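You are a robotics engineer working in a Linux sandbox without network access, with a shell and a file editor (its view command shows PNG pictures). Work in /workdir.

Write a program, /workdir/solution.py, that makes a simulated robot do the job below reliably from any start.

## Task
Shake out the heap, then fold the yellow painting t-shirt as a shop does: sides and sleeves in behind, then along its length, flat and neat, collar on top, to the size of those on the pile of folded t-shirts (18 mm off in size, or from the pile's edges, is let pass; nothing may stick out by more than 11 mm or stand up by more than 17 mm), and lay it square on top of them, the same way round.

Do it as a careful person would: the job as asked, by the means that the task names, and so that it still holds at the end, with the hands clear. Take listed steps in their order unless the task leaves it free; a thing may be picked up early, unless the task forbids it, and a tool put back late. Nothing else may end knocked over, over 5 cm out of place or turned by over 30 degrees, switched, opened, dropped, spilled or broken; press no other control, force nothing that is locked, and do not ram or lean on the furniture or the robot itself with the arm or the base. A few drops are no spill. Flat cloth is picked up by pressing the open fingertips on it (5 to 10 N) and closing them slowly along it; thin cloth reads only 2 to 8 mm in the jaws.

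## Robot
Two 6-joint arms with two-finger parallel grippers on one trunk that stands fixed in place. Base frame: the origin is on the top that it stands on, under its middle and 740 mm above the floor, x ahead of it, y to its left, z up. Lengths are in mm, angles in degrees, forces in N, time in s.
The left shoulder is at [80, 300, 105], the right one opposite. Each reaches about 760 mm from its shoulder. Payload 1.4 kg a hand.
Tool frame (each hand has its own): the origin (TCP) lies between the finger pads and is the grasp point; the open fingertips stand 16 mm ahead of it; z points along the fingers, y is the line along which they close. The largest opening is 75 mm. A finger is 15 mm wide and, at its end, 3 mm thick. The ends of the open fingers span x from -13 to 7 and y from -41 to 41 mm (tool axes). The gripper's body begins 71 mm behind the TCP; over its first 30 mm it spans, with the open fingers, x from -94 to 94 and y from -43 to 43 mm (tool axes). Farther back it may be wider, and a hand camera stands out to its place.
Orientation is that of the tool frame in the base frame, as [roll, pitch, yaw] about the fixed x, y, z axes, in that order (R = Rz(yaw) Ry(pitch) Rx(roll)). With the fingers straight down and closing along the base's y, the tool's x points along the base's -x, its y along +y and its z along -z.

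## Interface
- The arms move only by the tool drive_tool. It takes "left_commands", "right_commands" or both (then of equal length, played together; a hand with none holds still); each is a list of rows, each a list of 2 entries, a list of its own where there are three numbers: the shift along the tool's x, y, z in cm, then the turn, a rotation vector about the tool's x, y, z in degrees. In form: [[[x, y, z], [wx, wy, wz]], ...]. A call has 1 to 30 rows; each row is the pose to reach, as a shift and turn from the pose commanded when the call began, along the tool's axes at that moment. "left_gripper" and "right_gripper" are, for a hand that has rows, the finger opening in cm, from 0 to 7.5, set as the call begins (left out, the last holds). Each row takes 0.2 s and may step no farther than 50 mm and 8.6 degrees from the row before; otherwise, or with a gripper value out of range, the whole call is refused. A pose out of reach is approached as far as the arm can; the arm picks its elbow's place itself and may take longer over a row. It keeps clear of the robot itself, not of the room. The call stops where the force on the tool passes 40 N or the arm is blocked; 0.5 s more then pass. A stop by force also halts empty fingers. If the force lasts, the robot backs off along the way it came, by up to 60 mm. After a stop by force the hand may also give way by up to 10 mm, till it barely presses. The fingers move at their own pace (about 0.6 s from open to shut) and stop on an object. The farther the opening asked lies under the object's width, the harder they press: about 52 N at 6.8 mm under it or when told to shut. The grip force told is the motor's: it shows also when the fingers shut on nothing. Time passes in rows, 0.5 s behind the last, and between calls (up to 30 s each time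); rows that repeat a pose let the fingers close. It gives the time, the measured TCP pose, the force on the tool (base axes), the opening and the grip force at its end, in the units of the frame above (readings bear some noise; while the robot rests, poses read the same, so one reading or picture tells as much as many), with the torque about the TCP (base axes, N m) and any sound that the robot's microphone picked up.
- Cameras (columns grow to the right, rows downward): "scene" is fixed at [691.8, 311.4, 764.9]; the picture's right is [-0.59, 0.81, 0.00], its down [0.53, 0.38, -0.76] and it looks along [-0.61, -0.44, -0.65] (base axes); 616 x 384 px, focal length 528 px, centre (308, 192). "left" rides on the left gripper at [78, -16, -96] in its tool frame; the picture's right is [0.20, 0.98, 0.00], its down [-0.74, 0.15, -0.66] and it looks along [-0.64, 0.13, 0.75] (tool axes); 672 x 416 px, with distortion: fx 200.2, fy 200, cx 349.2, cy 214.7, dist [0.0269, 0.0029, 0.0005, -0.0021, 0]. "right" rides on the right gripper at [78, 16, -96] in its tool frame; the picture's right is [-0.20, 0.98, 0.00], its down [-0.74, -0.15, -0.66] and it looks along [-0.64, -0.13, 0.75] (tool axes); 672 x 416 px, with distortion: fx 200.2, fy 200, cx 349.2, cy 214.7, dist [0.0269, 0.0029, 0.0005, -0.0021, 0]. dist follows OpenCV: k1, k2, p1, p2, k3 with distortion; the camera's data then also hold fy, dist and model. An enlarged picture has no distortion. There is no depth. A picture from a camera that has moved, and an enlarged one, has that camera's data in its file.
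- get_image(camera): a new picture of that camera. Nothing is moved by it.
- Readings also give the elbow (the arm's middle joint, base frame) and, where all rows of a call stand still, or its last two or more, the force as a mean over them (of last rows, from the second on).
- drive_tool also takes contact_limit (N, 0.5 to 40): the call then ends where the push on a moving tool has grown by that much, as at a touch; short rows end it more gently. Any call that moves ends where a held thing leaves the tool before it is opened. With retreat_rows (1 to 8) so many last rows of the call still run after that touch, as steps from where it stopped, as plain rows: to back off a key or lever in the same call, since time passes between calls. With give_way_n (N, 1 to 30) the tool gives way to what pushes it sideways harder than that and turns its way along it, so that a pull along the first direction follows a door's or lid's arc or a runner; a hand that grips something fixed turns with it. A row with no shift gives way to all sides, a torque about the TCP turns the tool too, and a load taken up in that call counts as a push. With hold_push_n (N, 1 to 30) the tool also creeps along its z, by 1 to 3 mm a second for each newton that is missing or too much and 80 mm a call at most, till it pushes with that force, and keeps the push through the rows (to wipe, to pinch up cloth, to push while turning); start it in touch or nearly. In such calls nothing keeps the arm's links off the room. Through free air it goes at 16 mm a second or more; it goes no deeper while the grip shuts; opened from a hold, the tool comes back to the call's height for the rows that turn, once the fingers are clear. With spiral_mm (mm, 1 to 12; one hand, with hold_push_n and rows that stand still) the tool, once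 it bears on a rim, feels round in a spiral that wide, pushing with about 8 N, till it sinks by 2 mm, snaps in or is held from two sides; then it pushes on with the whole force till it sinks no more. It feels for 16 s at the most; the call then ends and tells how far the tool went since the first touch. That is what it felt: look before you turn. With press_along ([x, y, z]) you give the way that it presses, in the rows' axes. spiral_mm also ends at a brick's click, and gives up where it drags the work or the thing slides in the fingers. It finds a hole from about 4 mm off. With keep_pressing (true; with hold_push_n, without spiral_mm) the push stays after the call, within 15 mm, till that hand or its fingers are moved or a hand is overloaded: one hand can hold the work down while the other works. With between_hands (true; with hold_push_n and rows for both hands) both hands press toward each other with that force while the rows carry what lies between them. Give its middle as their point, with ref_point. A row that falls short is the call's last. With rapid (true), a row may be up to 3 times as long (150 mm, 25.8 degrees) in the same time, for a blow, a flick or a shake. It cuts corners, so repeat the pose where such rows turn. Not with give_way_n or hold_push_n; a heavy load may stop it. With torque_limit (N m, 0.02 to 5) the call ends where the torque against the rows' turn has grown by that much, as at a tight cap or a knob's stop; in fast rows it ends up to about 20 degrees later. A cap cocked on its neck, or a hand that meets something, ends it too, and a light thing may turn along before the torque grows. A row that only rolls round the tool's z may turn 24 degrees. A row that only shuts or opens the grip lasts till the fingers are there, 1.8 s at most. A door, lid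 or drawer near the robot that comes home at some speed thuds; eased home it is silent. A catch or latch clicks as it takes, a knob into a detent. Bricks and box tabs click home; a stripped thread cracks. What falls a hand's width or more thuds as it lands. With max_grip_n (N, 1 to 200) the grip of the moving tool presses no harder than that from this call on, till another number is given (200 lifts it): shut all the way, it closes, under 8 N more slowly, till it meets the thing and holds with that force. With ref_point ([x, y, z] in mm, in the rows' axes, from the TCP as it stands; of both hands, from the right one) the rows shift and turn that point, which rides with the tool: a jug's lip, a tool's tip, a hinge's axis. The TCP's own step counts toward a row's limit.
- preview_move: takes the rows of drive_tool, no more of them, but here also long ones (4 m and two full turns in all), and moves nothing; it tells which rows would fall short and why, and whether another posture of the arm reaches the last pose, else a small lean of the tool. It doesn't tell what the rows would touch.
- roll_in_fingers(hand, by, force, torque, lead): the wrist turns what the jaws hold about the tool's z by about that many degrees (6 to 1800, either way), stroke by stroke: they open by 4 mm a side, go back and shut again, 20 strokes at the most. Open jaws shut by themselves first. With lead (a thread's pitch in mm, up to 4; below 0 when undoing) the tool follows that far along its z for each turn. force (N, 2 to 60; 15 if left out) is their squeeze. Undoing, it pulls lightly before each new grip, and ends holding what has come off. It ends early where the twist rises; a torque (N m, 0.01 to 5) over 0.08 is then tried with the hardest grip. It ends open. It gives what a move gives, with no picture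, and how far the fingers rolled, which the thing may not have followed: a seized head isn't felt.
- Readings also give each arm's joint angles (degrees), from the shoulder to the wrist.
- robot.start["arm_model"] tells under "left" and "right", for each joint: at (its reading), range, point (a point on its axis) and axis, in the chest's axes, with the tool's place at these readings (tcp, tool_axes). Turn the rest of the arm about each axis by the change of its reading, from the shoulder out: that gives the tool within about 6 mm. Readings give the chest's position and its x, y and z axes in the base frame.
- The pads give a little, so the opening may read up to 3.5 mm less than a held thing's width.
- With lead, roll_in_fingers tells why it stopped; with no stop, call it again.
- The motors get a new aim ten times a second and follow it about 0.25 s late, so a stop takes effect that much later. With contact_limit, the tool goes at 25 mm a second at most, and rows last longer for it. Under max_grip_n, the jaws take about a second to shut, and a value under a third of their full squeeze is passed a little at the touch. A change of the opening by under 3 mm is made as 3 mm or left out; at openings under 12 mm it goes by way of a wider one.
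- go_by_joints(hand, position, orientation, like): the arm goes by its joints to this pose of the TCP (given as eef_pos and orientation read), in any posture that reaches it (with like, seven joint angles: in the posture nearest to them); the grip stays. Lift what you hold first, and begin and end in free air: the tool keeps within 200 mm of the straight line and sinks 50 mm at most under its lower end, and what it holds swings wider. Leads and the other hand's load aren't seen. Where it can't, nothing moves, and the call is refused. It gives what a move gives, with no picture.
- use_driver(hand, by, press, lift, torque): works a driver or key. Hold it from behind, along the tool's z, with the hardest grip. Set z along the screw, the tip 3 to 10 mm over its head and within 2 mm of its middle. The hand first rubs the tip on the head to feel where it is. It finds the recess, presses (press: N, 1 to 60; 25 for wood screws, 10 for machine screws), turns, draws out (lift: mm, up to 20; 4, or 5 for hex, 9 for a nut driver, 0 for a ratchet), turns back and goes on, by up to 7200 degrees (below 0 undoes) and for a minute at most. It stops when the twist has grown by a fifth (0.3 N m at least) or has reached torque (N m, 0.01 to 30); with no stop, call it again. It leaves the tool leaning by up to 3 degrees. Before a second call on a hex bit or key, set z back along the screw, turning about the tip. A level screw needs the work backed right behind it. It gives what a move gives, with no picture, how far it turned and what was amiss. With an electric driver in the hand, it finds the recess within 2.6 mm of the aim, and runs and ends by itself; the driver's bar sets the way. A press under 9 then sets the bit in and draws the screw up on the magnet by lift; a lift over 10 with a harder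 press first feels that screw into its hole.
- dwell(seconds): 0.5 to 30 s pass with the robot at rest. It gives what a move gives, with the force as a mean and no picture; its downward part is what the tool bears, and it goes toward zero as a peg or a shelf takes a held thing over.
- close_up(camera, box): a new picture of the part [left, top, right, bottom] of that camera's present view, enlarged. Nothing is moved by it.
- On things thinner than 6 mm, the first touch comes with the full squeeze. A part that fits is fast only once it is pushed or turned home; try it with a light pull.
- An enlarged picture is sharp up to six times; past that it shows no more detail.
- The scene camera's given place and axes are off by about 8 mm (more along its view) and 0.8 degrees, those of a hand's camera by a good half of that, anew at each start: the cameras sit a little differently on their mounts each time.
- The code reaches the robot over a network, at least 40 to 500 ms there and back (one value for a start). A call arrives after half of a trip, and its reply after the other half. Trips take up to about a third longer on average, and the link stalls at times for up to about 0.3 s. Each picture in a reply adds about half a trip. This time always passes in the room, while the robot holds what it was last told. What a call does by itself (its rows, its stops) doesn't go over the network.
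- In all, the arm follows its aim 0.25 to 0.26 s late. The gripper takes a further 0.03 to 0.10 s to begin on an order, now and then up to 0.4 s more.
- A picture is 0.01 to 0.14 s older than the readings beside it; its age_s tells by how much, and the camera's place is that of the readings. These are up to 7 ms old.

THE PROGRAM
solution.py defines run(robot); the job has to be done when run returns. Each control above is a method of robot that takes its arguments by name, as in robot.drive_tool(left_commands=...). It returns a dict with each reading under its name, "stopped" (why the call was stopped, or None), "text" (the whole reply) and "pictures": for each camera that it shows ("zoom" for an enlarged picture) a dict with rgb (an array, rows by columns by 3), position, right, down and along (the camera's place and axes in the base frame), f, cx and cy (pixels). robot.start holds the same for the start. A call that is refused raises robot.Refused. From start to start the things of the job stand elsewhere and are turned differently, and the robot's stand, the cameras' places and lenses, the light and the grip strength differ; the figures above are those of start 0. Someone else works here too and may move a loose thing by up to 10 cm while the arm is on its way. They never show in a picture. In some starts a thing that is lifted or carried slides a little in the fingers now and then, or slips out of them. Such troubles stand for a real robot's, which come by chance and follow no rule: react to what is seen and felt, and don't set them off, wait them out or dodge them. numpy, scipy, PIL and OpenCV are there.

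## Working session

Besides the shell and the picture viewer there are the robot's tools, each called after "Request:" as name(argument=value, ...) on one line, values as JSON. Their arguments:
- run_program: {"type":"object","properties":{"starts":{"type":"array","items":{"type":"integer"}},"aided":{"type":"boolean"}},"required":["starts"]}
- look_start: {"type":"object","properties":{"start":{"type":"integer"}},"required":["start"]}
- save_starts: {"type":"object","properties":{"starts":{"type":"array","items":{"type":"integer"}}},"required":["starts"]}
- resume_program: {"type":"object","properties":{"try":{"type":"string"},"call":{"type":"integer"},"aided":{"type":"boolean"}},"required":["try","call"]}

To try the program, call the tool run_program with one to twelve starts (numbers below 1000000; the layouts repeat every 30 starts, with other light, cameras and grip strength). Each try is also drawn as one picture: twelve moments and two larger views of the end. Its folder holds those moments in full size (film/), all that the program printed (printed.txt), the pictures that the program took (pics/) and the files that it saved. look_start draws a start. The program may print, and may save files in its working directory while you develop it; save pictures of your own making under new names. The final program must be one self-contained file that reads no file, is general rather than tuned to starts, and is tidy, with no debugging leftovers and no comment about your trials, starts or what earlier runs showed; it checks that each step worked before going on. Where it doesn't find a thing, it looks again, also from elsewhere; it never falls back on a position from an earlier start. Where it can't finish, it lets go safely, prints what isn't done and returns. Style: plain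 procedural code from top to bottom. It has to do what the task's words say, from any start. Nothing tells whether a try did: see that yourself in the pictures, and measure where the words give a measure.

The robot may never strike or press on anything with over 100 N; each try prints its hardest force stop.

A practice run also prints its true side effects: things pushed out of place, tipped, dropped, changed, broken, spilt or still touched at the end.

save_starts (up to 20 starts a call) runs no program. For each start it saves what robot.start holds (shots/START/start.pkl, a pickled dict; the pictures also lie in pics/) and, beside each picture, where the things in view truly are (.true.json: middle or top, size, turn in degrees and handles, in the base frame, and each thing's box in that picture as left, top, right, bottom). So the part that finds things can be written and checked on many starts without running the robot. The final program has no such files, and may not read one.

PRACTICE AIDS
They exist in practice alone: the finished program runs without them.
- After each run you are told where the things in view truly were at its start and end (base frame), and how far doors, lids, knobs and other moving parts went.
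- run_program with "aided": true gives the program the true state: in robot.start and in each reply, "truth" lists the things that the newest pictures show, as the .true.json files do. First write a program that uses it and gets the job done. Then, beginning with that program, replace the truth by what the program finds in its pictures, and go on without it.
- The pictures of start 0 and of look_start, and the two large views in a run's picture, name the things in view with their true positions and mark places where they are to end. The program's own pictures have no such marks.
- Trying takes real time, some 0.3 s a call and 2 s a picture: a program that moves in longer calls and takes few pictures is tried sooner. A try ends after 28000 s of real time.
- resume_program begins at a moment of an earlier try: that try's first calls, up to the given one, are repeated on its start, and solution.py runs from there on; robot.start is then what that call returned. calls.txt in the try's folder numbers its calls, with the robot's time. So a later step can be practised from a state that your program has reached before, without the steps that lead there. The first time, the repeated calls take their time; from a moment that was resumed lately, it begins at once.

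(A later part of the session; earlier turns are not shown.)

View /workdir/view/scenes0.png

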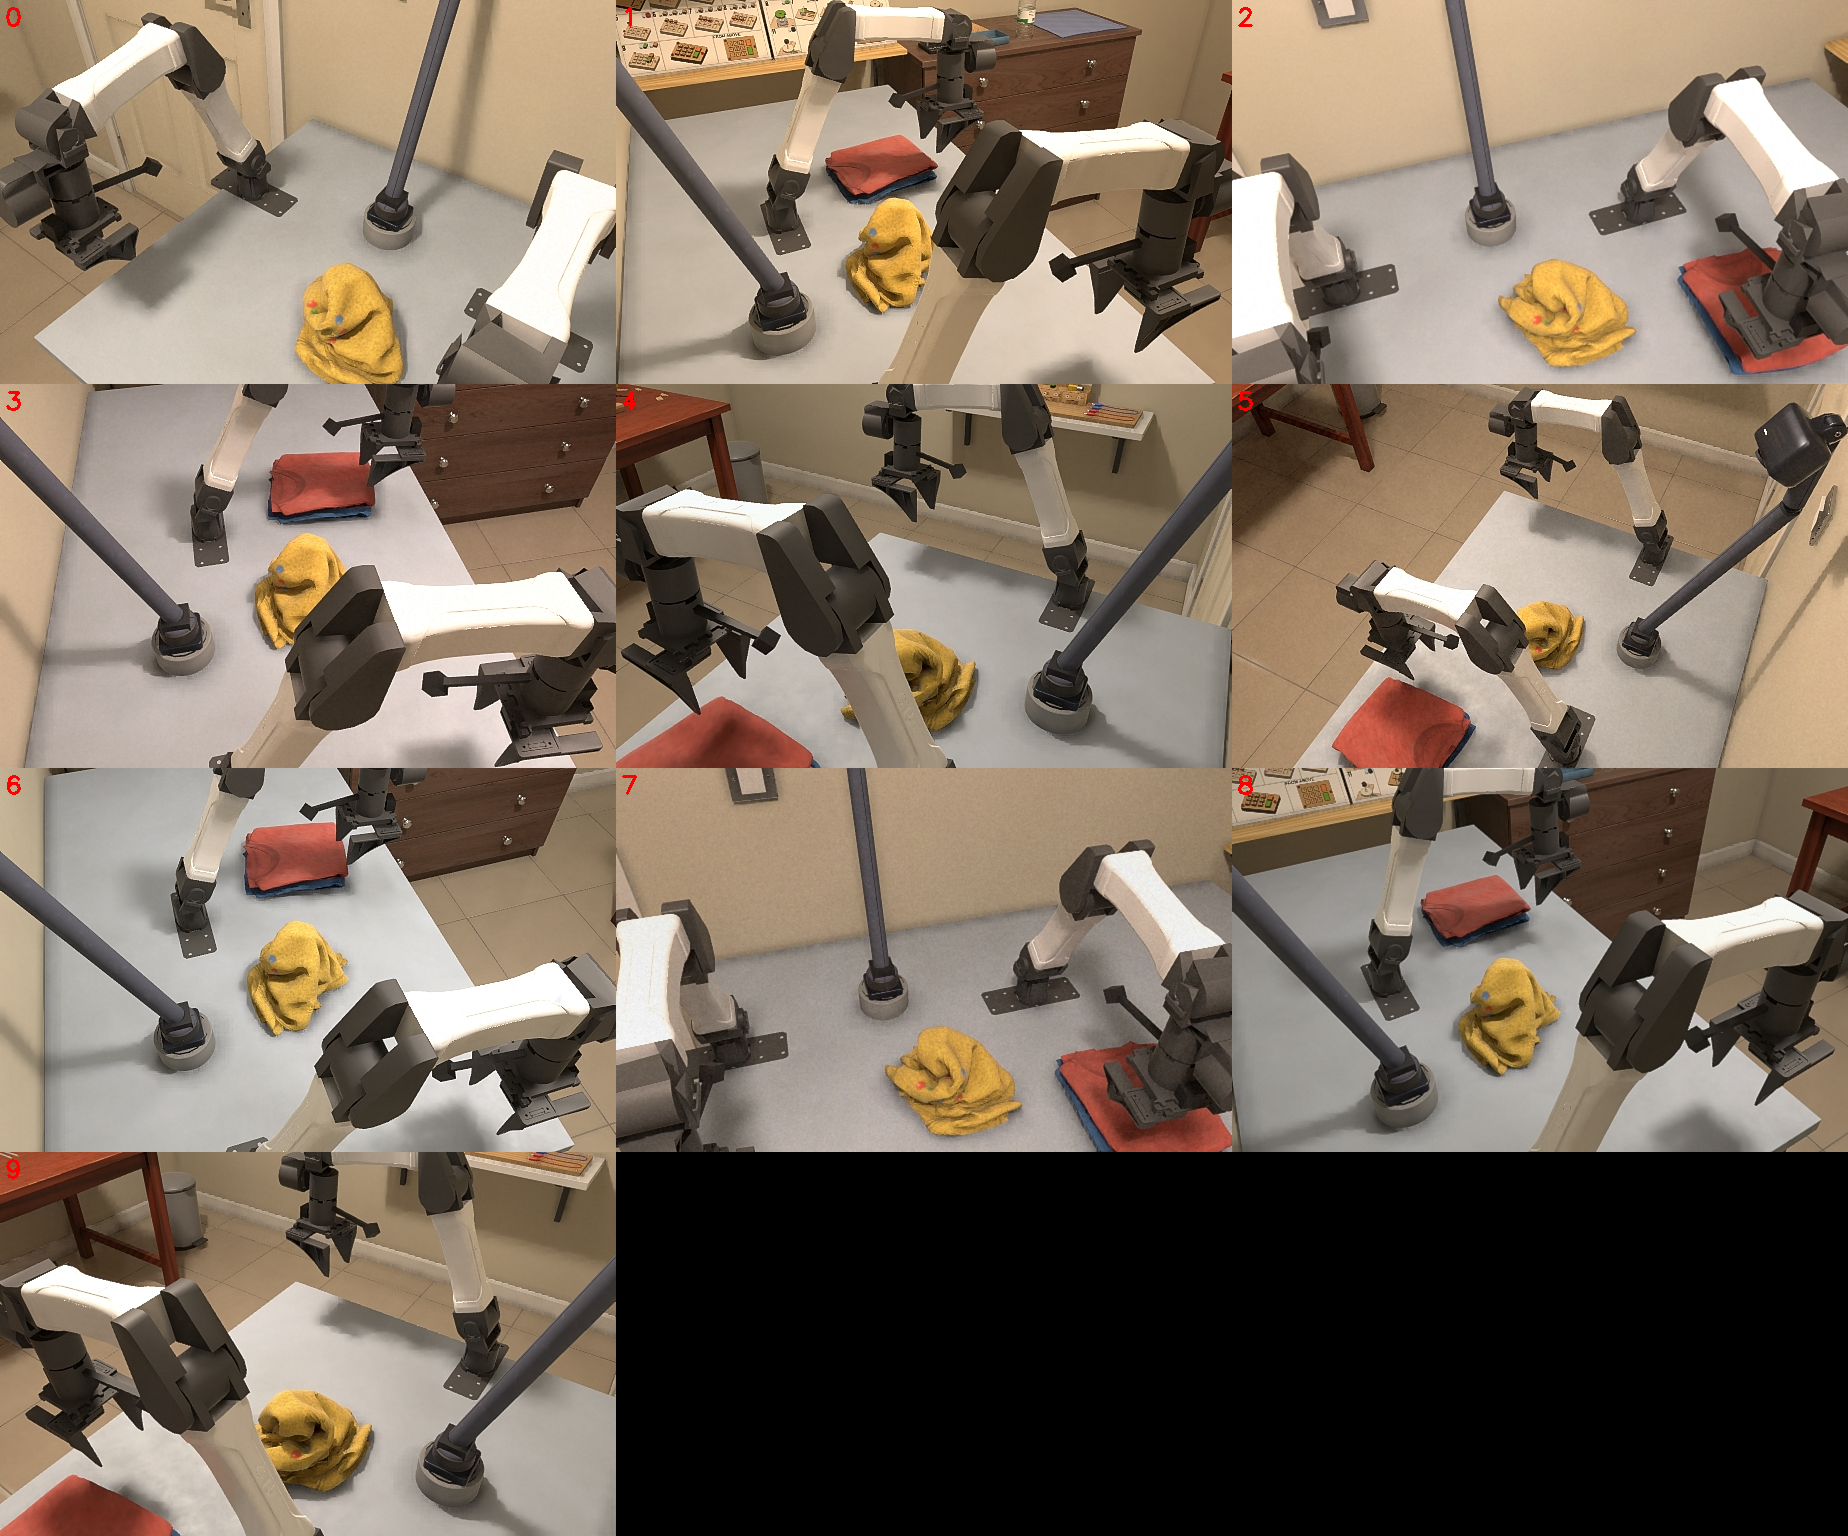

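View /workdir/view/scenes1.png

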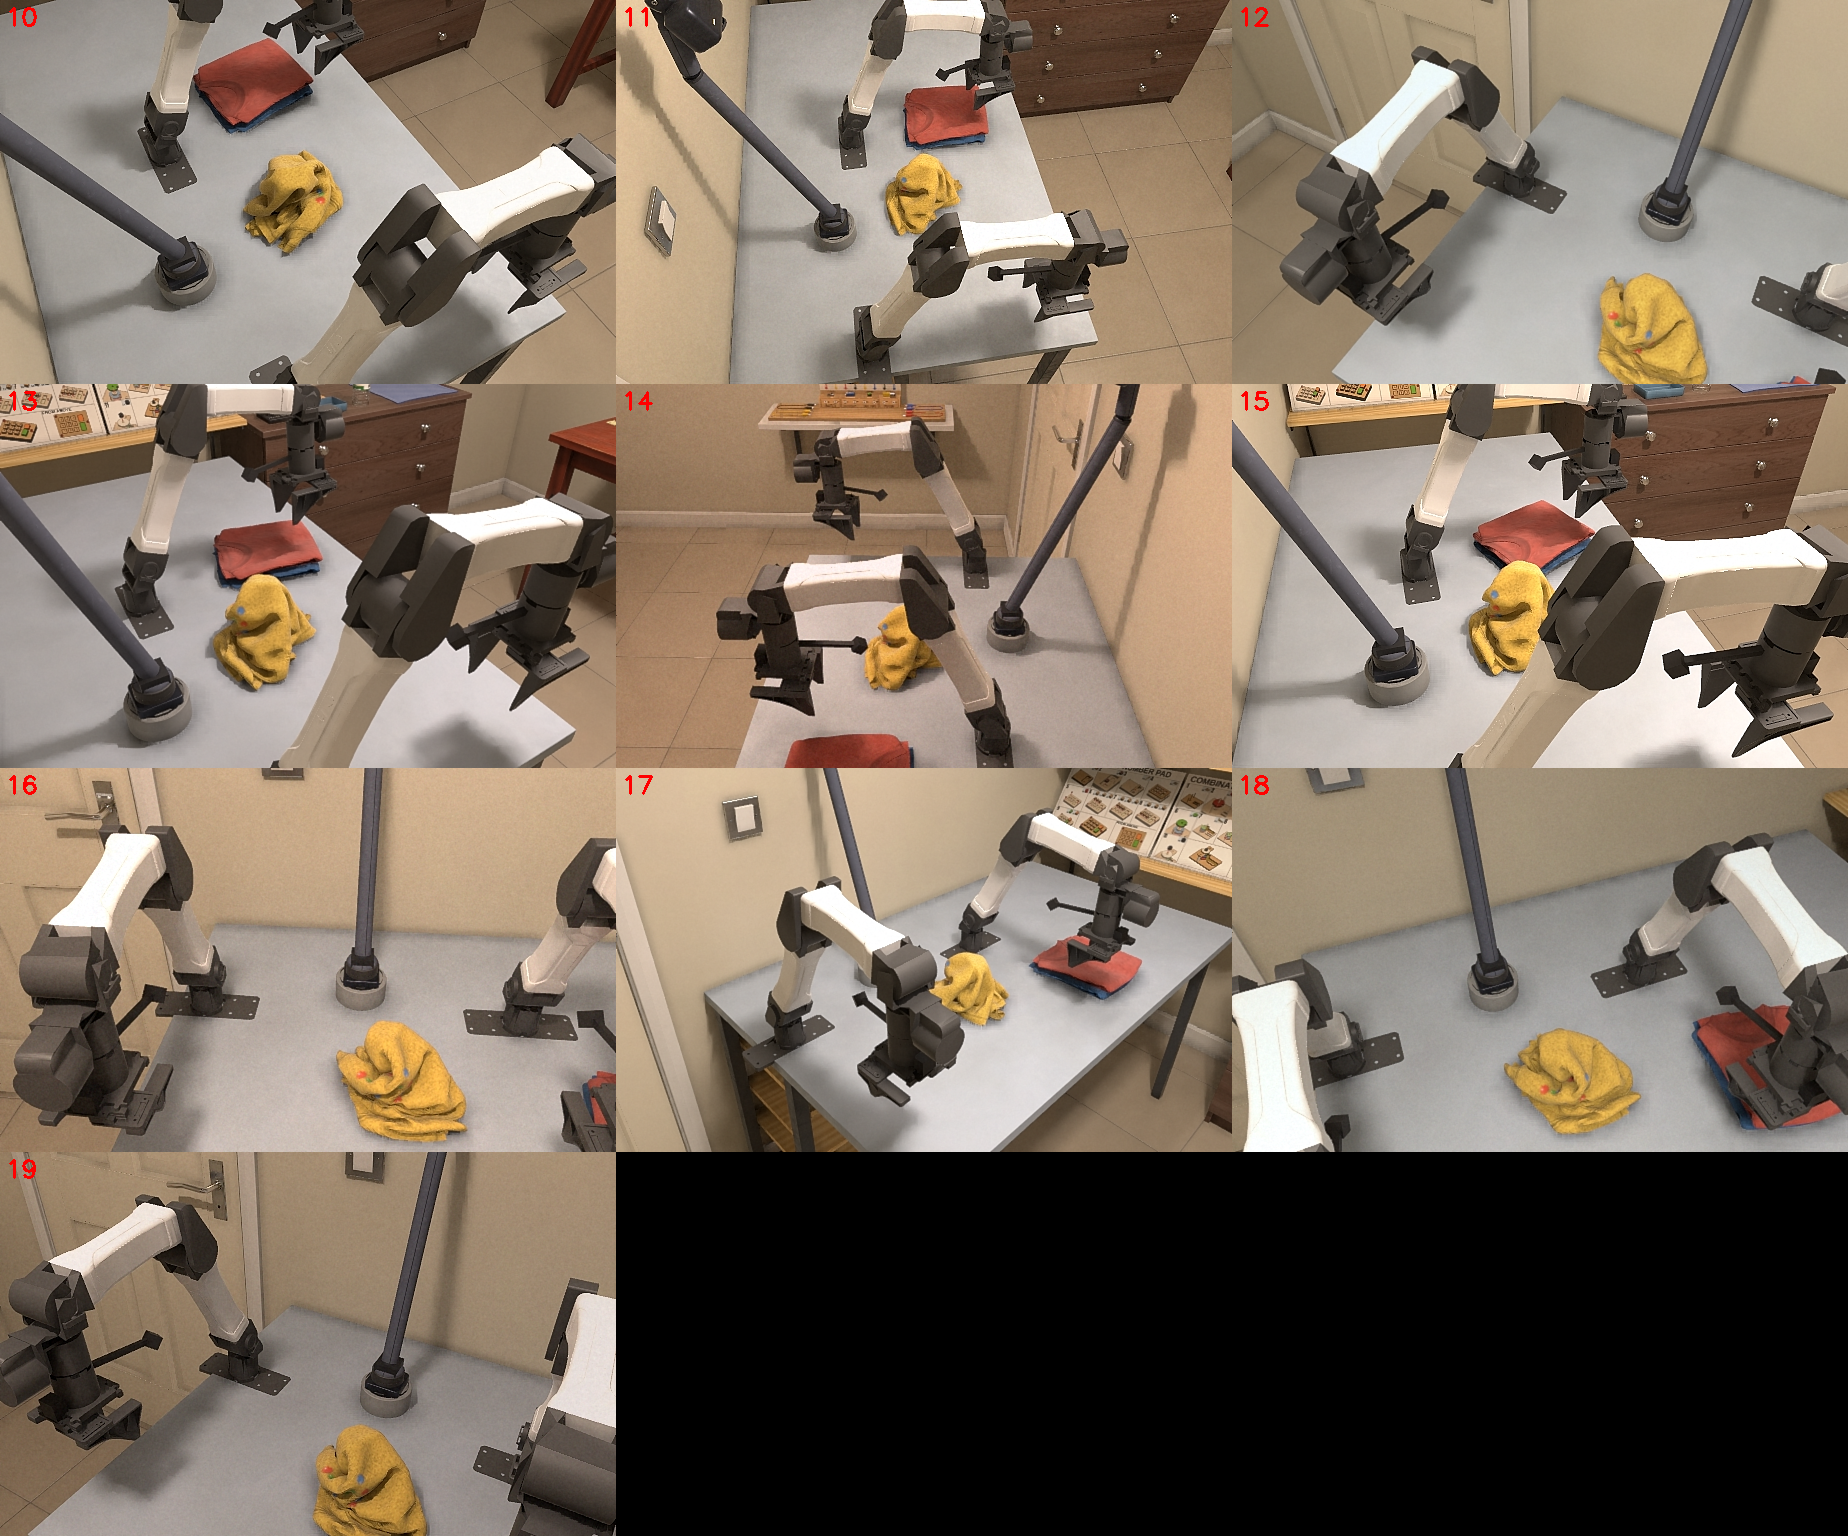

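View /workdir/view/scenes2.png

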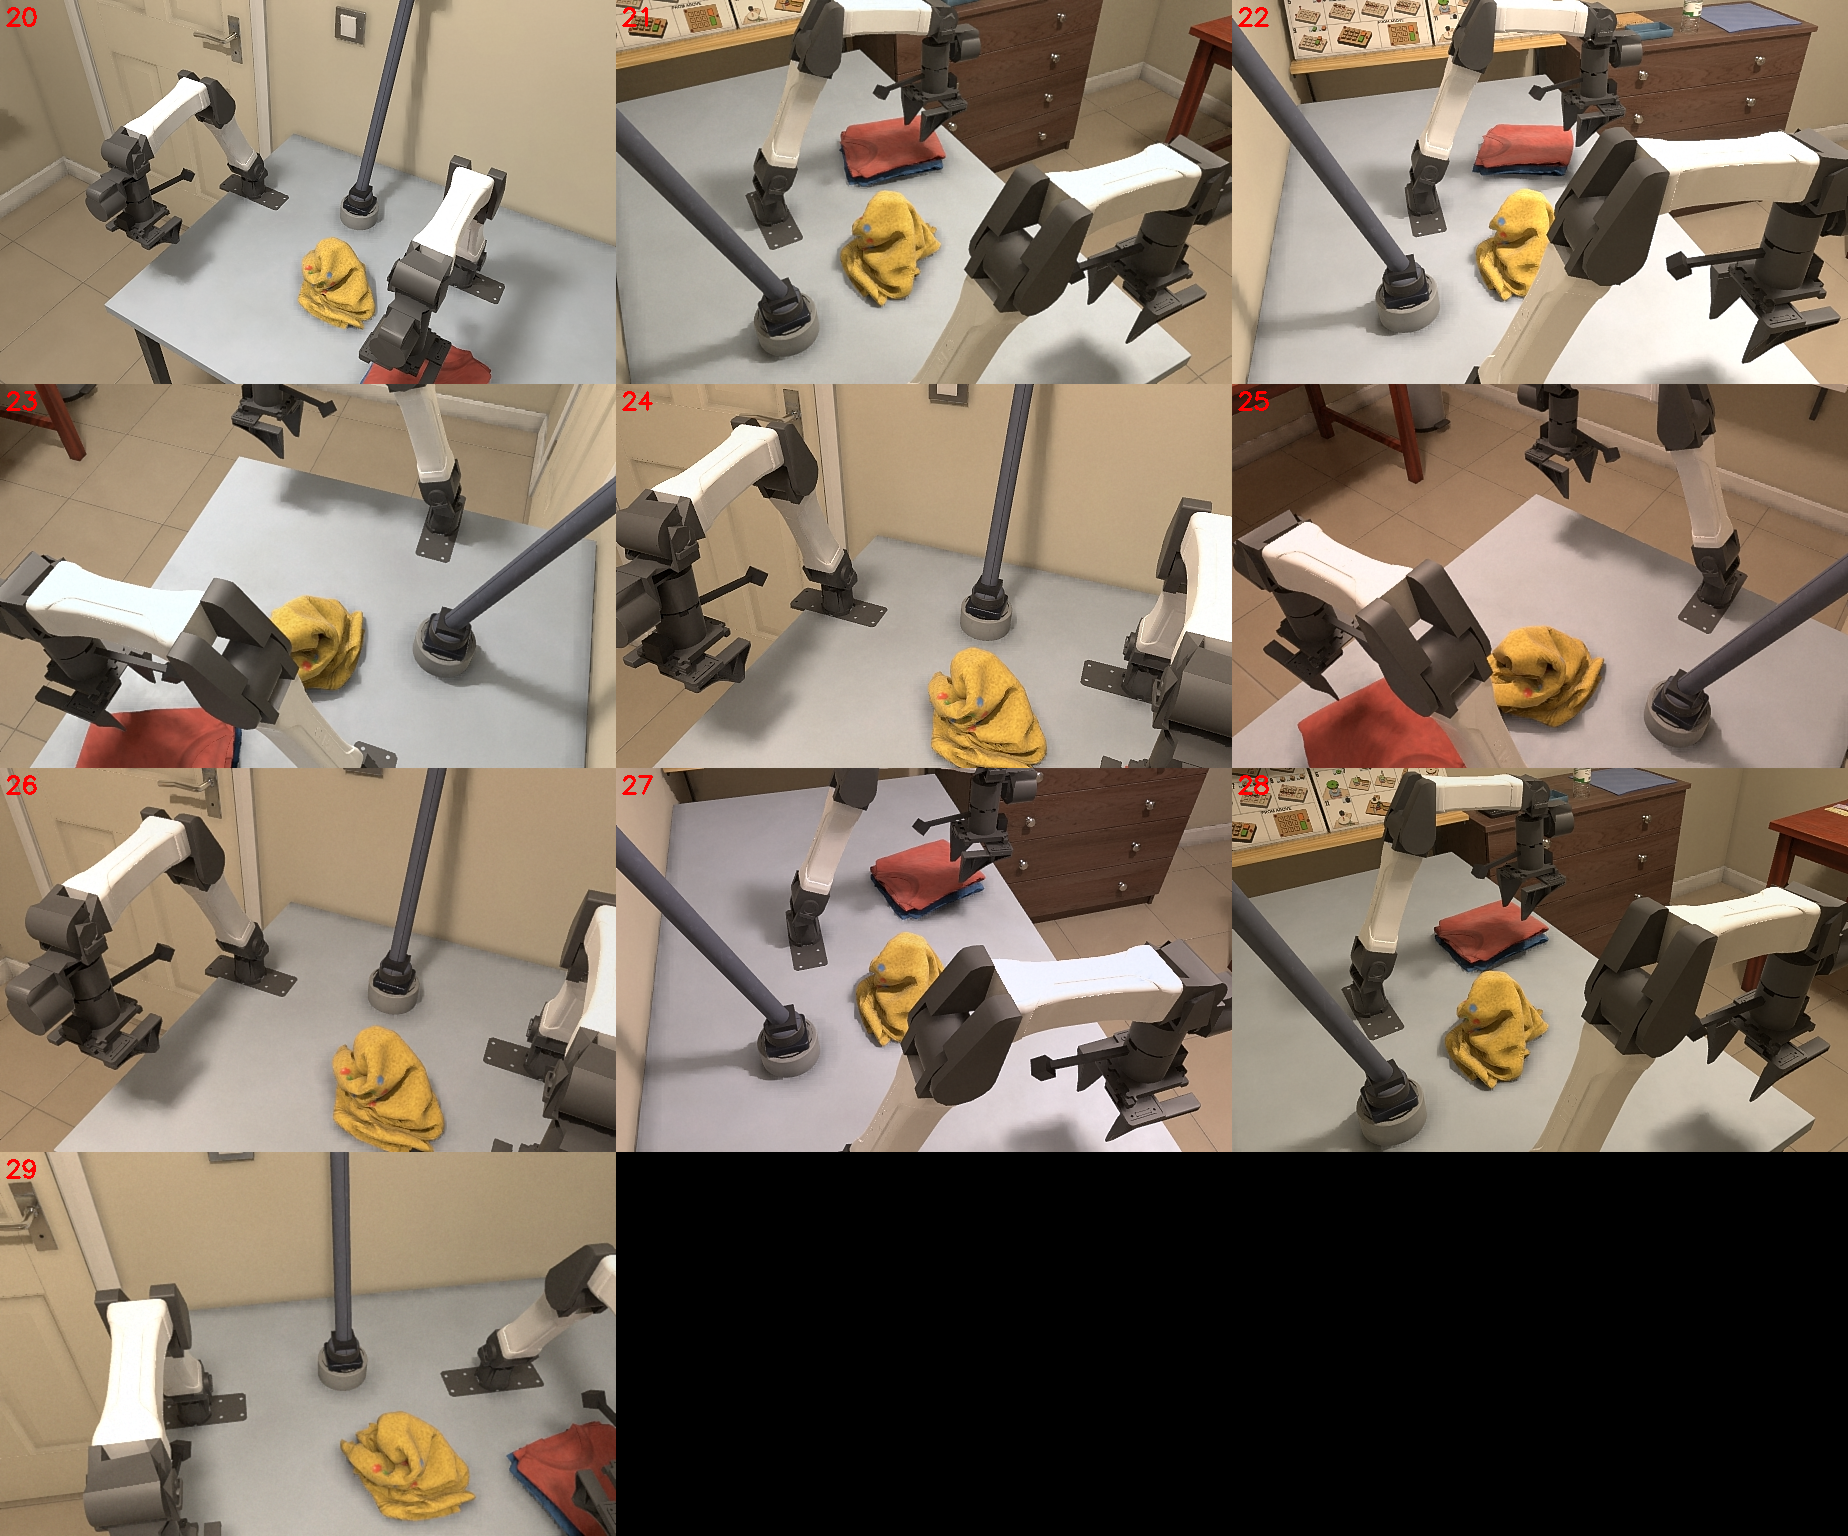

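View /workdir/runs/002_start1/pics/000_scene.png

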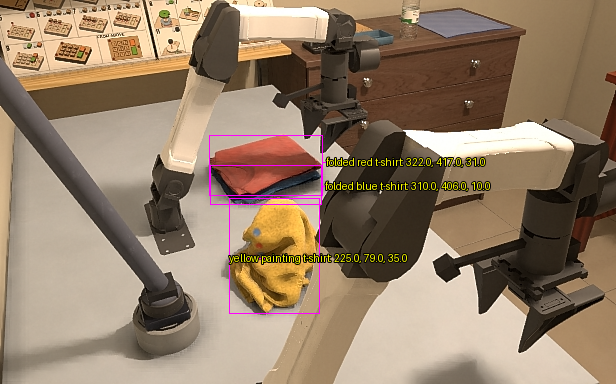

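```bash
cd /workdir; cat > tools/kin.py <<'E'
import numpy as np, pickle
from scipy.spatial.transform import Rotation as Rot
D=pickle.load(open('/workdir/shots/0/start.pkl','rb'))
AM=D['arm_model']
IDX=[0,1,3,4,5,6]
def rod(a,t):
    K=np.array([[0,-a[2],a[1]],[a[2],0,-a[0]],[-a[1],a[0],0]])
    return np.eye(3)+np.sin(t)*K+(1-np.cos(t))*K@K
def fk(hand,q,am=AM,full=False):
    m=am[hand]; R=np.eye(3); t=np.zeros(3); ax=[];pt=[]
    for k,i in enumerate(IDX):
        a=np.array(m['axis'][i],float);a/=np.linalg.norm(a);p=np.array(m['point'][i],float)
        ax.append(R@a);pt.append(R@p+t+[0,0,105])
        Q=rod(a,np.radians(q[k]-m['at'][i]))
        t=t+R@(p-Q@p);R=R@Q
    P=R@np.array(m['tcp'])+t+[0,0,105];T=R@np.array(m['tool_axes']).T
    return (P,T,np.array(ax),np.array(pt)) if full else (P,T)
def ik(hand,P,T,q0=None):
    m=AM[hand];lo=np.array([m['range'][i][0] for i in IDX]);hi=np.array([m['range'][i][1] for i in IDX])
    q=np.array([m['at'][i] for i in IDX],float) if q0 is None else np.array(q0,float)
    for it in range(80):
        p,R,ax,pt=fk(hand,q,full=True)
        e=np.r_[P-p,200*Rot.from_matrix(T@R.T).as_rotvec()]
        if np.abs(e).max()<.3:break
        J=np.vstack([np.cross(ax,p-pt).T,200*ax.T])
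        dq=np.degrees(np.linalg.solve(J.T@J+100*np.eye(6),J.T@e))
        dq*=min(1,20/np.abs(dq).max())
        q=np.clip(q+dq,lo,hi)
    return q,np.abs(e).max()
def ori(az,tilt,roll=0):
    """fingers lean by tilt from straight down toward azimuth az; roll about z"""
    R0=np.diag([-1.,1,-1])
    return Rot.from_euler('z',az,degrees=True).as_matrix()@Rot.from_euler('y',-tilt,degrees=True).as_matrix()@R0@Rot.from_euler('z',roll,degrees=True).as_matrix()
E
python3 - <<'E'
import sys;sys.path.insert(0,'tools')
from kin import *
print('rows z, cols radius from j1 axis: min tilt..max tilt reachable')
for z in [15,100,200,300,350,400,450,500,550,600,650,700,750]:
    s=''
    for r in [100,150,200,300,400,450,500,550,600,650,700,750]:
        ok=[t for t in range(-40,131,10) if ik('left',np.array([60+r,300,z]),ori(0,t))[1]<1]
        s+=' %9s'%(f'{min(ok)}..{max(ok)}' if ok else '-')
    print('%4d'%z,s)
import cv2,pickle
outs=[]
for s in [17,20,11,5]:
    p=pickle.load(open(f'shots/{s}/start.pkl','rb'))['pictures']['scene']
    xs=np.arange(700,-350,-3.);ys=np.arange(1200,-500,-3.)
    X,Y=np.meshgrid(xs,ys,indexing='ij');d=np.stack([X,Y,0*X],-1)-p['position']
    z=d@p['along'];u=p['cx']+p['f']*(d@p['right'])/z;v=p['cy']+p['f']*(d@p['down'])/z
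    im=cv2.remap(p['rgb'],u.astype('f4'),v.astype('f4'),1)
    for x in range(-300,700,100):cv2.line(im,(0,int((700-x)/3)),(600,int((700-x)/3)),(0,255,0) if x else (255,0,0),1)
    for y in range(-400,1200,100):cv2.line(im,(int((1200-y)/3),0),(int((1200-y)/3),400),(0,255,0) if y else (255,0,0),1)
    outs.append(im)
cv2.imwrite('view/a.png',np.vstack([np.hstack(outs[:2]),np.hstack(outs[2:])])[:,:,::-1])
E
```

```text
rows z, cols radius from j1 axis: min tilt..max tilt reachable
  15    -40..30   -40..50   -40..50   -30..60   -10..80     0..80    10..80    20..90   30..100   50..100   60..130   80..110
 100    -30..50   -30..60   -20..70   -10..80     0..90    10..90    20..90   30..100   40..100   50..110   60..120   80..120
 200     30..60    20..70    10..80   10..100   20..100   30..100   30..110   40..110   50..110   60..120   70..130   90..120
 300     50..90    40..90   40..100   30..120   40..120   40..120   50..120   60..120   70..130   80..130   90..130  110..120
 350    60..100   50..100   50..130   40..130   50..130   50..130   60..130   70..130   80..130   90..130  100..130         -
 400    70..110   60..120   60..130   50..130   60..130   60..130   70..130   80..130   80..130   90..130  110..130         -
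 450    80..130   70..130   70..130   60..130   70..130   70..130   80..130   90..130   90..130  110..130         -         -
 500    90..130   80..130   80..130   80..130   80..130   90..130   90..130  100..130  110..130  120..130         -         -
 550   100..130   90..130   90..130   90..130   90..130  100..130  100..130  110..130  120..130         -         -         -
 600   110..130  100..130  100..130  100..130  100..130  110..130  110..130  120..130         -         -         -         -
 650   120..130  110..130  110..130  110..130  120..130  120..130  130..130         -         -         -         -         -
 700   130..130  130..130  120..130  120..130  130..130         -         -         -         -         -         -         -
 750          -         -         -         -         -         -         -         -         -         -         -         -
```

View /workdir/view/a.png

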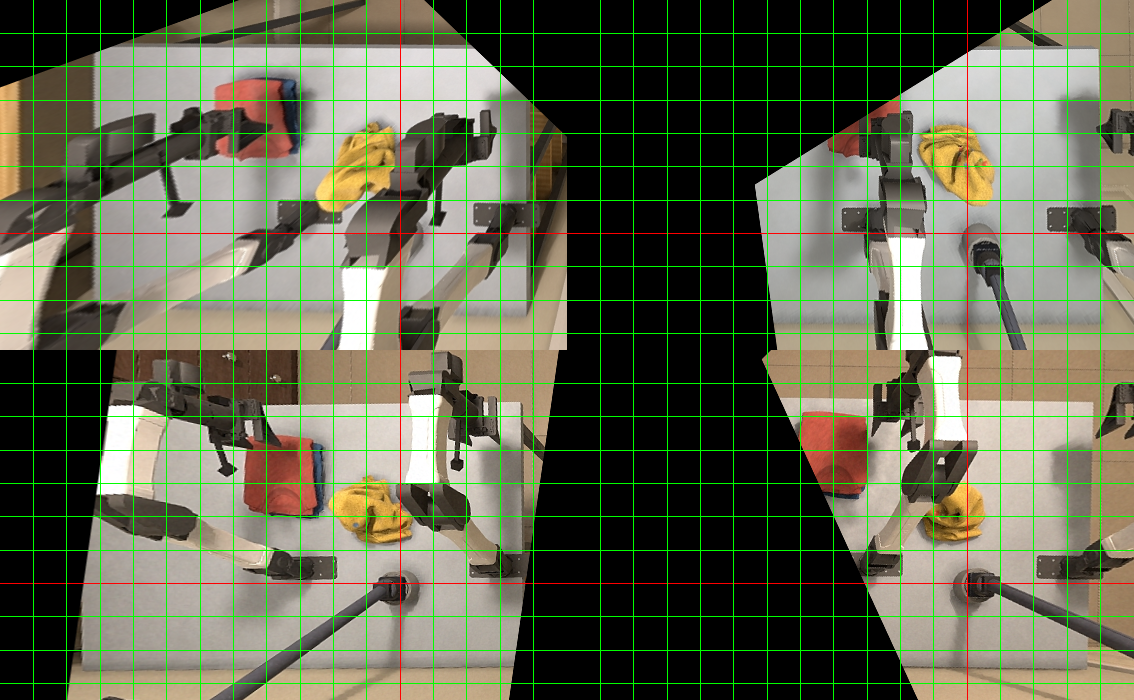

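```bash
cd /workdir; cat > tools/lib0.py <<'E'
import time
import numpy as np
import cv2
from scipy.spatial.transform import Rotation as Rot

HANDS = ("left", "right")
S = {}

def pose(h):
    r = S["last"]
    return np.array(r[h + "_eef_pos"], float), Rot.from_euler("xyz", r[h + "_orientation"], degrees=True).as_matrix()

def ori(az, tilt, roll=0):
    return (Rot.from_euler("z", az, degrees=True) * Rot.from_euler("y", -tilt, degrees=True)).as_matrix() @ np.diag([-1., 1, -1]) @ Rot.from_euler("z", roll, degrees=True).as_matrix()

def base_az(h, p):
    return np.degrees(np.arctan2(p[1] - (300 if h == "left" else -300), p[0] - 60))

def show(tag=""):
    r = S["last"]
    s = "%s t=%.1f real=%.0f" % (tag, r["clock"], time.time() - S["t0"])
    for h in HANDS:
        s += " | %s %s %s F%s o%.1f g%.0f" % (h[0], r[h + "_eef_pos"], r[h + "_orientation"], r[h + "_ft_force"], r[h + "_opening"], r[h + "_finger_force"])
    print(s, "STOP " + str(r["stopped"]) if r["stopped"] else "", flush=True)

def rows_to(h, pts):
    p0, R0 = pose(h)
    return [[list(map(float, R0.T @ (p - p0) / 10)), list(map(float, Rot.from_matrix(R0.T @ R).as_rotvec(degrees=True)))] for p, R in pts]

def move(goals, step=35, turn=8, grip=None, hold=0, tag="", **kw):
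    n = 1
    for h, (p, R) in goals.items():
        p0, R0 = pose(h)
        n = max(n, int(np.ceil(np.linalg.norm(p - p0) / step)), int(np.ceil(np.degrees(Rot.from_matrix(R0.T @ R).magnitude()) / turn)))
    n = min(n, 30 - hold)
    args = {}
    for h, (p, R) in goals.items():
        p0, R0 = pose(h)
        w = Rot.from_matrix(R0.T @ R).as_rotvec()
        pts = [(p0 + (np.array(p) - p0) * k / n, R0 @ Rot.from_rotvec(w * k / n).as_matrix()) for k in list(range(1, n + 1)) + [n] * hold]
        args[h + "_commands"] = rows_to(h, pts)
        if grip is not None:
            args[h + "_gripper"] = grip / 10
    S["last"] = S["robot"].drive_tool(**args, **kw)
    show(tag)
    return S["last"]

def still(hands, n=1, grip=None, tag="", **kw):
    args = {}
    for h in hands:
        args[h + "_commands"] = [[[0, 0, 0], [0, 0, 0]]] * n
        if grip is not None:
            args[h + "_gripper"] = grip / 10
    S["last"] = S["robot"].drive_tool(**args, **kw)
    show(tag)
    return S["last"]

def truth(r=None):
    r = r or S["last"]
    t = r.get("truth")
    if isinstance(t, dict): t = t["things"]
    return [x for x in t if "yellow" in x["name"]][0] if t else None

def snap(cam):
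    r = S["robot"].get_image(camera=cam)
    print("snap", cam, "real=%.0f" % (time.time() - S["t0"]), truth(r), flush=True)
    return r["pictures"][cam]

def begin(robot):
    S.update(robot=robot, last=robot.start, t0=time.time())
    show("start")
E
cat tools/lib0.py - > solution.py <<'E'

def run(robot):
    begin(robot)
    import os
    print(os.getcwd(), robot.start.get("truth"))
    t = truth()
    c = np.array(t["centre"])
    h = "right"
    az = base_az(h, c)
    r = move({h: (np.array([c[0], c[1] - 60, 190]), ori(az, 20))}, tag="over")
    print(r.keys(), r["pictures"].keys()); print(r["text"])
    move({h: (np.array([c[0], c[1], 190]), ori(az, 20))}, tag="over")
    snap("right")
    move({h: (np.array([c[0], c[1], 70]), ori(az, 10))}, tag="down")
    still([h], 1, grip=0, tag="shut")
    move({h: (np.array([c[0] + 50, 0, 300]), ori(az, 50))}, tag="up")
    move({h: (np.array([c[0] + 80, 0, 520]), ori(az, 92))}, tag="up")
    move({"left": (np.array([250, 380, 250]), ori(-40, 40))}, tag="left")
    snap("scene"); snap("left"); snap("right")
E
```

```text
(no output)
```

Request:
run_program(starts=[20], aided=true)

```text
start 20: the program ran to its end; ended at 15 s after 11 calls; force stops 0; side effects: paint shirt is still touched; picture: runs/004_start20/film.png
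truly, at the start (base frame, mm): yellow painting t-shirt middle [245.0, 61.0, 35.0], its own corners (two of the hem, then the upper outer ends) [[250.0, 142.0, 2.0], [268.0, 66.0, 1.0], [147.0, 44.0, 1.0], [318.0, 122.0, 3.0]], the middle of its top edge [192.0, -30.0, 2.0], 17% lying open; folded red t-shirt middle [378.0, 331.0, 31.0], turned 86.0 degrees; folded blue t-shirt middle [368.0, 331.0, 10.0], turned 84.0 degrees
truly, at the end (base frame, mm): yellow painting t-shirt middle [346.0, 33.0, 438.0], its own corners (two of the hem, then the upper outer ends) [[352.0, 88.0, 415.0], [370.0, 35.0, 458.0], [316.0, 31.0, 257.0], [360.0, 108.0, 363.0]], the middle of its top edge [380.0, 7.0, 321.0], 11% lying open; folded red t-shirt middle [378.0, 331.0, 31.0], turned 86.0 degrees; folded blue t-shirt middle [368.0, 331.0, 10.0], turned 84.0 degrees
0, 0.0, 0.0], [0.0, 1.0, 0.0], [0.0, 0.0, 1.0]]
over t=3.7 real=3 | l [397.9, 298.0, 131.4] [-179.8, -0.1, -179.8] F[-0.1, -0.5, 0.1] o75.0 g0 | r [243.1, 62.1, 189.7] [-179.6, 20.0, -116.6] F[-0.4, -1.3, -0.6] o75.0 g0 
snap right real=6 {'name': 'yellow painting t-shirt', 'centre': [245.0, 61.0, 35.0], 'corners': [[330.0, 23.0, 10.0], [313.0, 170.0, 4.0], [145.0, 90.0, 6.0], [179.0, -37.0, 10.0]], 'top_z': 128.0, 'own_corners': [[250.0, 142.0, 2.0], [268.0, 66.0, 1.0], [147.0, 44.0, 1.0], [318.0, 122.0, 3.0]], 'lies_open': 0.17, 'neck': [192.0, -30.0, 2.0]}
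down t=5.5 real=12 | l [397.9, 297.9, 131.4] [-179.8, -0.1, -179.8] F[-0.2, -1.3, 0.6] o75.0 g0 | r [246.2, 60.6, 71.2] [-179.9, 10.1, -117.2] F[-2.6, -5.7, -1.3] o75.0 g0 
shut t=7.8 real=28 | l [397.9, 297.8, 131.4] [-179.8, -0.1, -179.8] F[0.9, -0.9, 0.1] o75.0 g0 | r [245.8, 61.0, 70.6] [-179.8, 10.0, -117.1] F[-1.3, -0.6, -0.1] o6.7 g30 
up t=9.8 real=43 | l [397.9, 297.8, 131.4] [-179.8, -0.1, -179.8] F[0.4, 0.4, -0.3] o75.0 g0 | r [295.1, -1.8, 298.4] [179.8, 49.1, -117.7] F[-1.2, -1.4, -3.5] o6.7 g30 
up t=11.9 real=54 | l [397.9, 297.8, 131.4] [-179.8, -0.1, -179.8] F[0.6, 0.0, -0.1] o75.0 g0 | r [325.3, -2.0, 517.8] [15.6, 88.2, 78.9] F[-1.5, -0.9, -6.2] o6.4 g30 
left t=14.0 real=67 | l [271.6, 369.6, 232.7] [-178.5, 34.5, 146.6] F[1.0, 0.1, -1.8] o75.0 g0 | r [325.2, -2.4, 518.3] [13.7, 88.1, 76.8] F[-0.7, -0.6, -2.5] o6.4 g30 
snap scene real=68 {'name': 'yellow painting t-shirt', 'centre': [346.0, 33.0, 438.0], 'corners': [[442.0, 12.0, 365.0], [364.0, 114.0, 365.0], [295.0, 102.0, 429.0], [302.0, -40.0, 496.0]], 'top_z': 562.0, 'own_corners': [[352.0, 87.0, 415.0], [370.0, 35.0, 458.0], [316.0, 30.0, 257.0], [360.0, 107.0, 363.0]], 'lies_open': 0.11, 'neck': [379.0, 6.0, 321.0]}
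snap left real=71 {'name': 'yellow painting t-shirt', 'centre': [346.0, 33.0, 438.0], 'corners': [[441.0, 12.0, 365.0], [364.0, 114.0, 365.0], [295.0, 102.0, 429.0], [302.0, -40.0, 496.0]], 'top_z': 562.0, 'own_corners': [[352.0, 88.0, 415.0], [370.0, 35.0, 458.0], [315.0, 32.0, 257.0], [360.0, 108.0, 363.0]], 'lies_open': 0.11, 'neck': [379.0, 6.0, 321.0]}
snap right real=73 {'name': 'yellow painting t-shirt', 'centre': [346.0, 34.0, 438.0], 'corners': [[442.0, 13.0, 365.0], [364.0, 115.0, 365.0], [295.0, 102.0, 429.0], [302.0, -40.0, 496.0]], 'top_z': 562.0, 'own_corners': [[352.0, 88.0, 415.0], [370.0, 35.0, 458.0], [315.0, 32.0, 257.0], [360.0, 108.0, 364.0]], 'lies_open': 0.11, 'neck': [379.0, 7.0, 321.0]}
```

```bash
cd /workdir; ls -R runs/004_start20; head -c 3500 runs/004_start20/printed.txt; cat runs/004_start20/calls.txt
```

```text
runs/004_start20:
calls.txt
film
film.png
pics
printed.txt
solution.py

runs/004_start20/film:
00_0s.png
01_0s.png
02_6s.png
03_6s.png
04_6s.png
05_12s.png
06_12s.png
07_14s.png
08_14s.png
09_14s.png
10_15s.png
11_15s.png

runs/004_start20/pics:
000_left.json
000_left.png
000_right.json
000_right.png
000_scene.json
000_scene.png
003_right.json
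003_right.png
011_scene.json
011_scene.png
012_left.json
012_left.png
013_right.json
013_right.png
start t=0.0 real=0 | l [398.0, 297.9, 131.3] [-179.8, -0.1, -179.8] F[-0.1, -0.6, 0.4] o75.0 g0 | r [398.0, -298.1, 130.9] [179.9, 0.0, 179.9] F[0.3, 0.2, -0.6] o75.0 g0 
/workdir/runs/004_start20 [{'name': 'yellow painting t-shirt', 'centre': [245.0, 61.0, 35.0], 'corners': [[330.0, 23.0, 10.0], [313.0, 170.0, 4.0], [145.0, 90.0, 6.0], [179.0, -37.0, 10.0]], 'top_z': 128.0, 'own_corners': [[250.0, 142.0, 2.0], [268.0, 66.0, 1.0], [147.0, 44.0, 1.0], [318.0, 122.0, 3.0]], 'lies_open': 0.17, 'neck': [192.0, -30.0, 2.0]}, {'name': 'folded red t-shirt', 'centre': [378.0, 331.0, 31.0], 'size': [215.0, 244.0, 21.0], 'yaw': 86.0, 'tilt': 0, 'foot_top_z': [21.0, 41.0]}, {'name': 'folded blue t-shirt', 'centre': [368.0, 331.0, 10.0], 'size': [215.0, 244.0, 21.0], 'yaw': 84.0, 'tilt': 0, 'foot_top_z': [-2.0, 22.0]}]
over t=2.6 real=2 | l [397.9, 297.9, 131.4] [-179.8, -0.1, -179.8] F[1.6, -0.8, -0.2] o75.0 g0 | r [244.3, -0.9, 190.0] [179.6, 20.1, -117.6] F[-0.8, 0.2, -0.7] o75.0 g0 
dict_keys(['stopped', 'text', 'clock', 'left_eef_pos', 'left_orientation', 'left_ft_force', 'left_torque', 'left_opening', 'left_finger_force', 'left_joint angles', 'left_elbow', 'right_eef_pos', 'right_orientation', 'right_ft_force', 'right_torque', 'right_opening', 'right_finger_force', 'right_joint angles', 'right_elbow', "right joints allow a turn about the tool's z of", 'chest position', 'chest axes', 'truth', 'pictures']) dict_keys([])
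clock: 2.6
left_eef_pos: [397.9, 297.9, 131.4]
left_orientation: [-179.8, -0.1, -179.8]
left_ft_force: [1.6, -0.8, -0.2]
left_torque: [0.01, 0.01, 0.0]
left_opening: 75.0
left_finger_force: 0.1
left_joint angles: [0.2, 25.0, 0.0, 72.6, 82.5, 89.8, 0.4]
left_elbow: [191.1, 300.1, 344.0]
right_eef_pos: [244.3, -0.9, 190.0]
right_orientation: [179.6, 20.1, -117.6]
right_ft_force: [-0.8, 0.2, -0.7]
right_torque: [-0.01, -0.07, -0.03]
right_opening: 75.0
right_finger_force: 0.1
right_joint angles: [58.0, 10.2, 0.0, 78.4, 71.4, 88.1, -4.2]
right_elbow: [95.2, -243.1, 365.1]
right joints allow a turn about the tool's z of: [130.0, -120.0]
chest position: [0.2, 0.0, 105.2]
chest axes: [[1.0, 0.0, 0.0], [0.0, 1.0, 0.0], [0.0, 0.0, 1.0]]
over t=3.7 real=3 | l [397.9, 298.0, 131.4] [-179.8, -0.1, -179.8] F[-0.1, -0.5, 0.1] o75.0 g0 | r [243.1, 62.1, 189.7] [-179.6, 20.0, -116.6] F[-0.4, -1.3, -0.6] o75.0 g0 
snap right real=6 {'name': 'yellow painting t-shirt', 'centre': [245.0, 61.0, 35.0], 'corners': [[330.0, 23.0, 10.0], [313.0, 170.0, 4.0], [145.0, 90.0, 6.0], [179.0, -37.0, 10.0]], 'top_z': 128.0, 'own_corners': [[250.0, 142.0, 2.0], [268.0, 66.0, 1.0], [147.0, 44.0, 1.0], [318.0, 122.0, 3.0]], 'lies_open': 0.17, 'neck': [192.0, -30.0, 2.0]}
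down t=5.5 real=12 | l [397.9, 297.9, 131.4] [-179.8, -0.1, -179.8] F[-0.2, -1.3, 0.6] o75.0 g0 | r [246.2, 60.6, 71.2] [-179.9, 10.1, -117.2] F[-2.6, -5.7, -1.3] o75.0 g0 
shut t=7.8 real=28 | l [397.9, 297.8, 131.4] [-179.8, -0.1, -179.8] F[0.9, -0.9, 0.1] o75.0 g0 | r [245.8, 61.0, 70.6] [-179.8, 10.0, -117.1] F[-1.3, -0.6, -0.1] o6.7 g30 
up t=9.8 real=43 | l [397.9, 297.8, 131.4] [-179.8, -0.1, -179.8] F[0.4, 0.4, -0.3] o75.0 g0 | r [295.1, -1.8, 298.4] [179.8, 49.1, -117.7] F[-1.2, -1.4, -3.5] o6.7 g30 
up t=11.9 real=54 | l [397.9, 297.8, 131.4] [-179.8, -0.1, -179.8] F[0.6, 0.0, -0.1] o75.0 g0 | r [325.3, -2.0, 517.8] [15.6, 88.2, 78.9] F[-1.5, -0.9, -6.2] o6.4 g30 
left t=14.0 real=67 | l [271.6, 369.6, 232.7] [-178.5, 34.5, 146.6] F[1.0, 0.1, -1.8] o75.0 g0 | r [325.2, -2.4, 518.3] [13.71 2.6 s drive_tool
2 3.7 s drive_tool
3 3.9 s get_image
4 5.5 s drive_tool
5 7.8 s drive_tool
6 9.8 s drive_tool
7 11.9 s drive_tool
8 14.0 s drive_tool
9 14.1 s get_image
10 14.4 s get_image
11 14.6 s get_image
```

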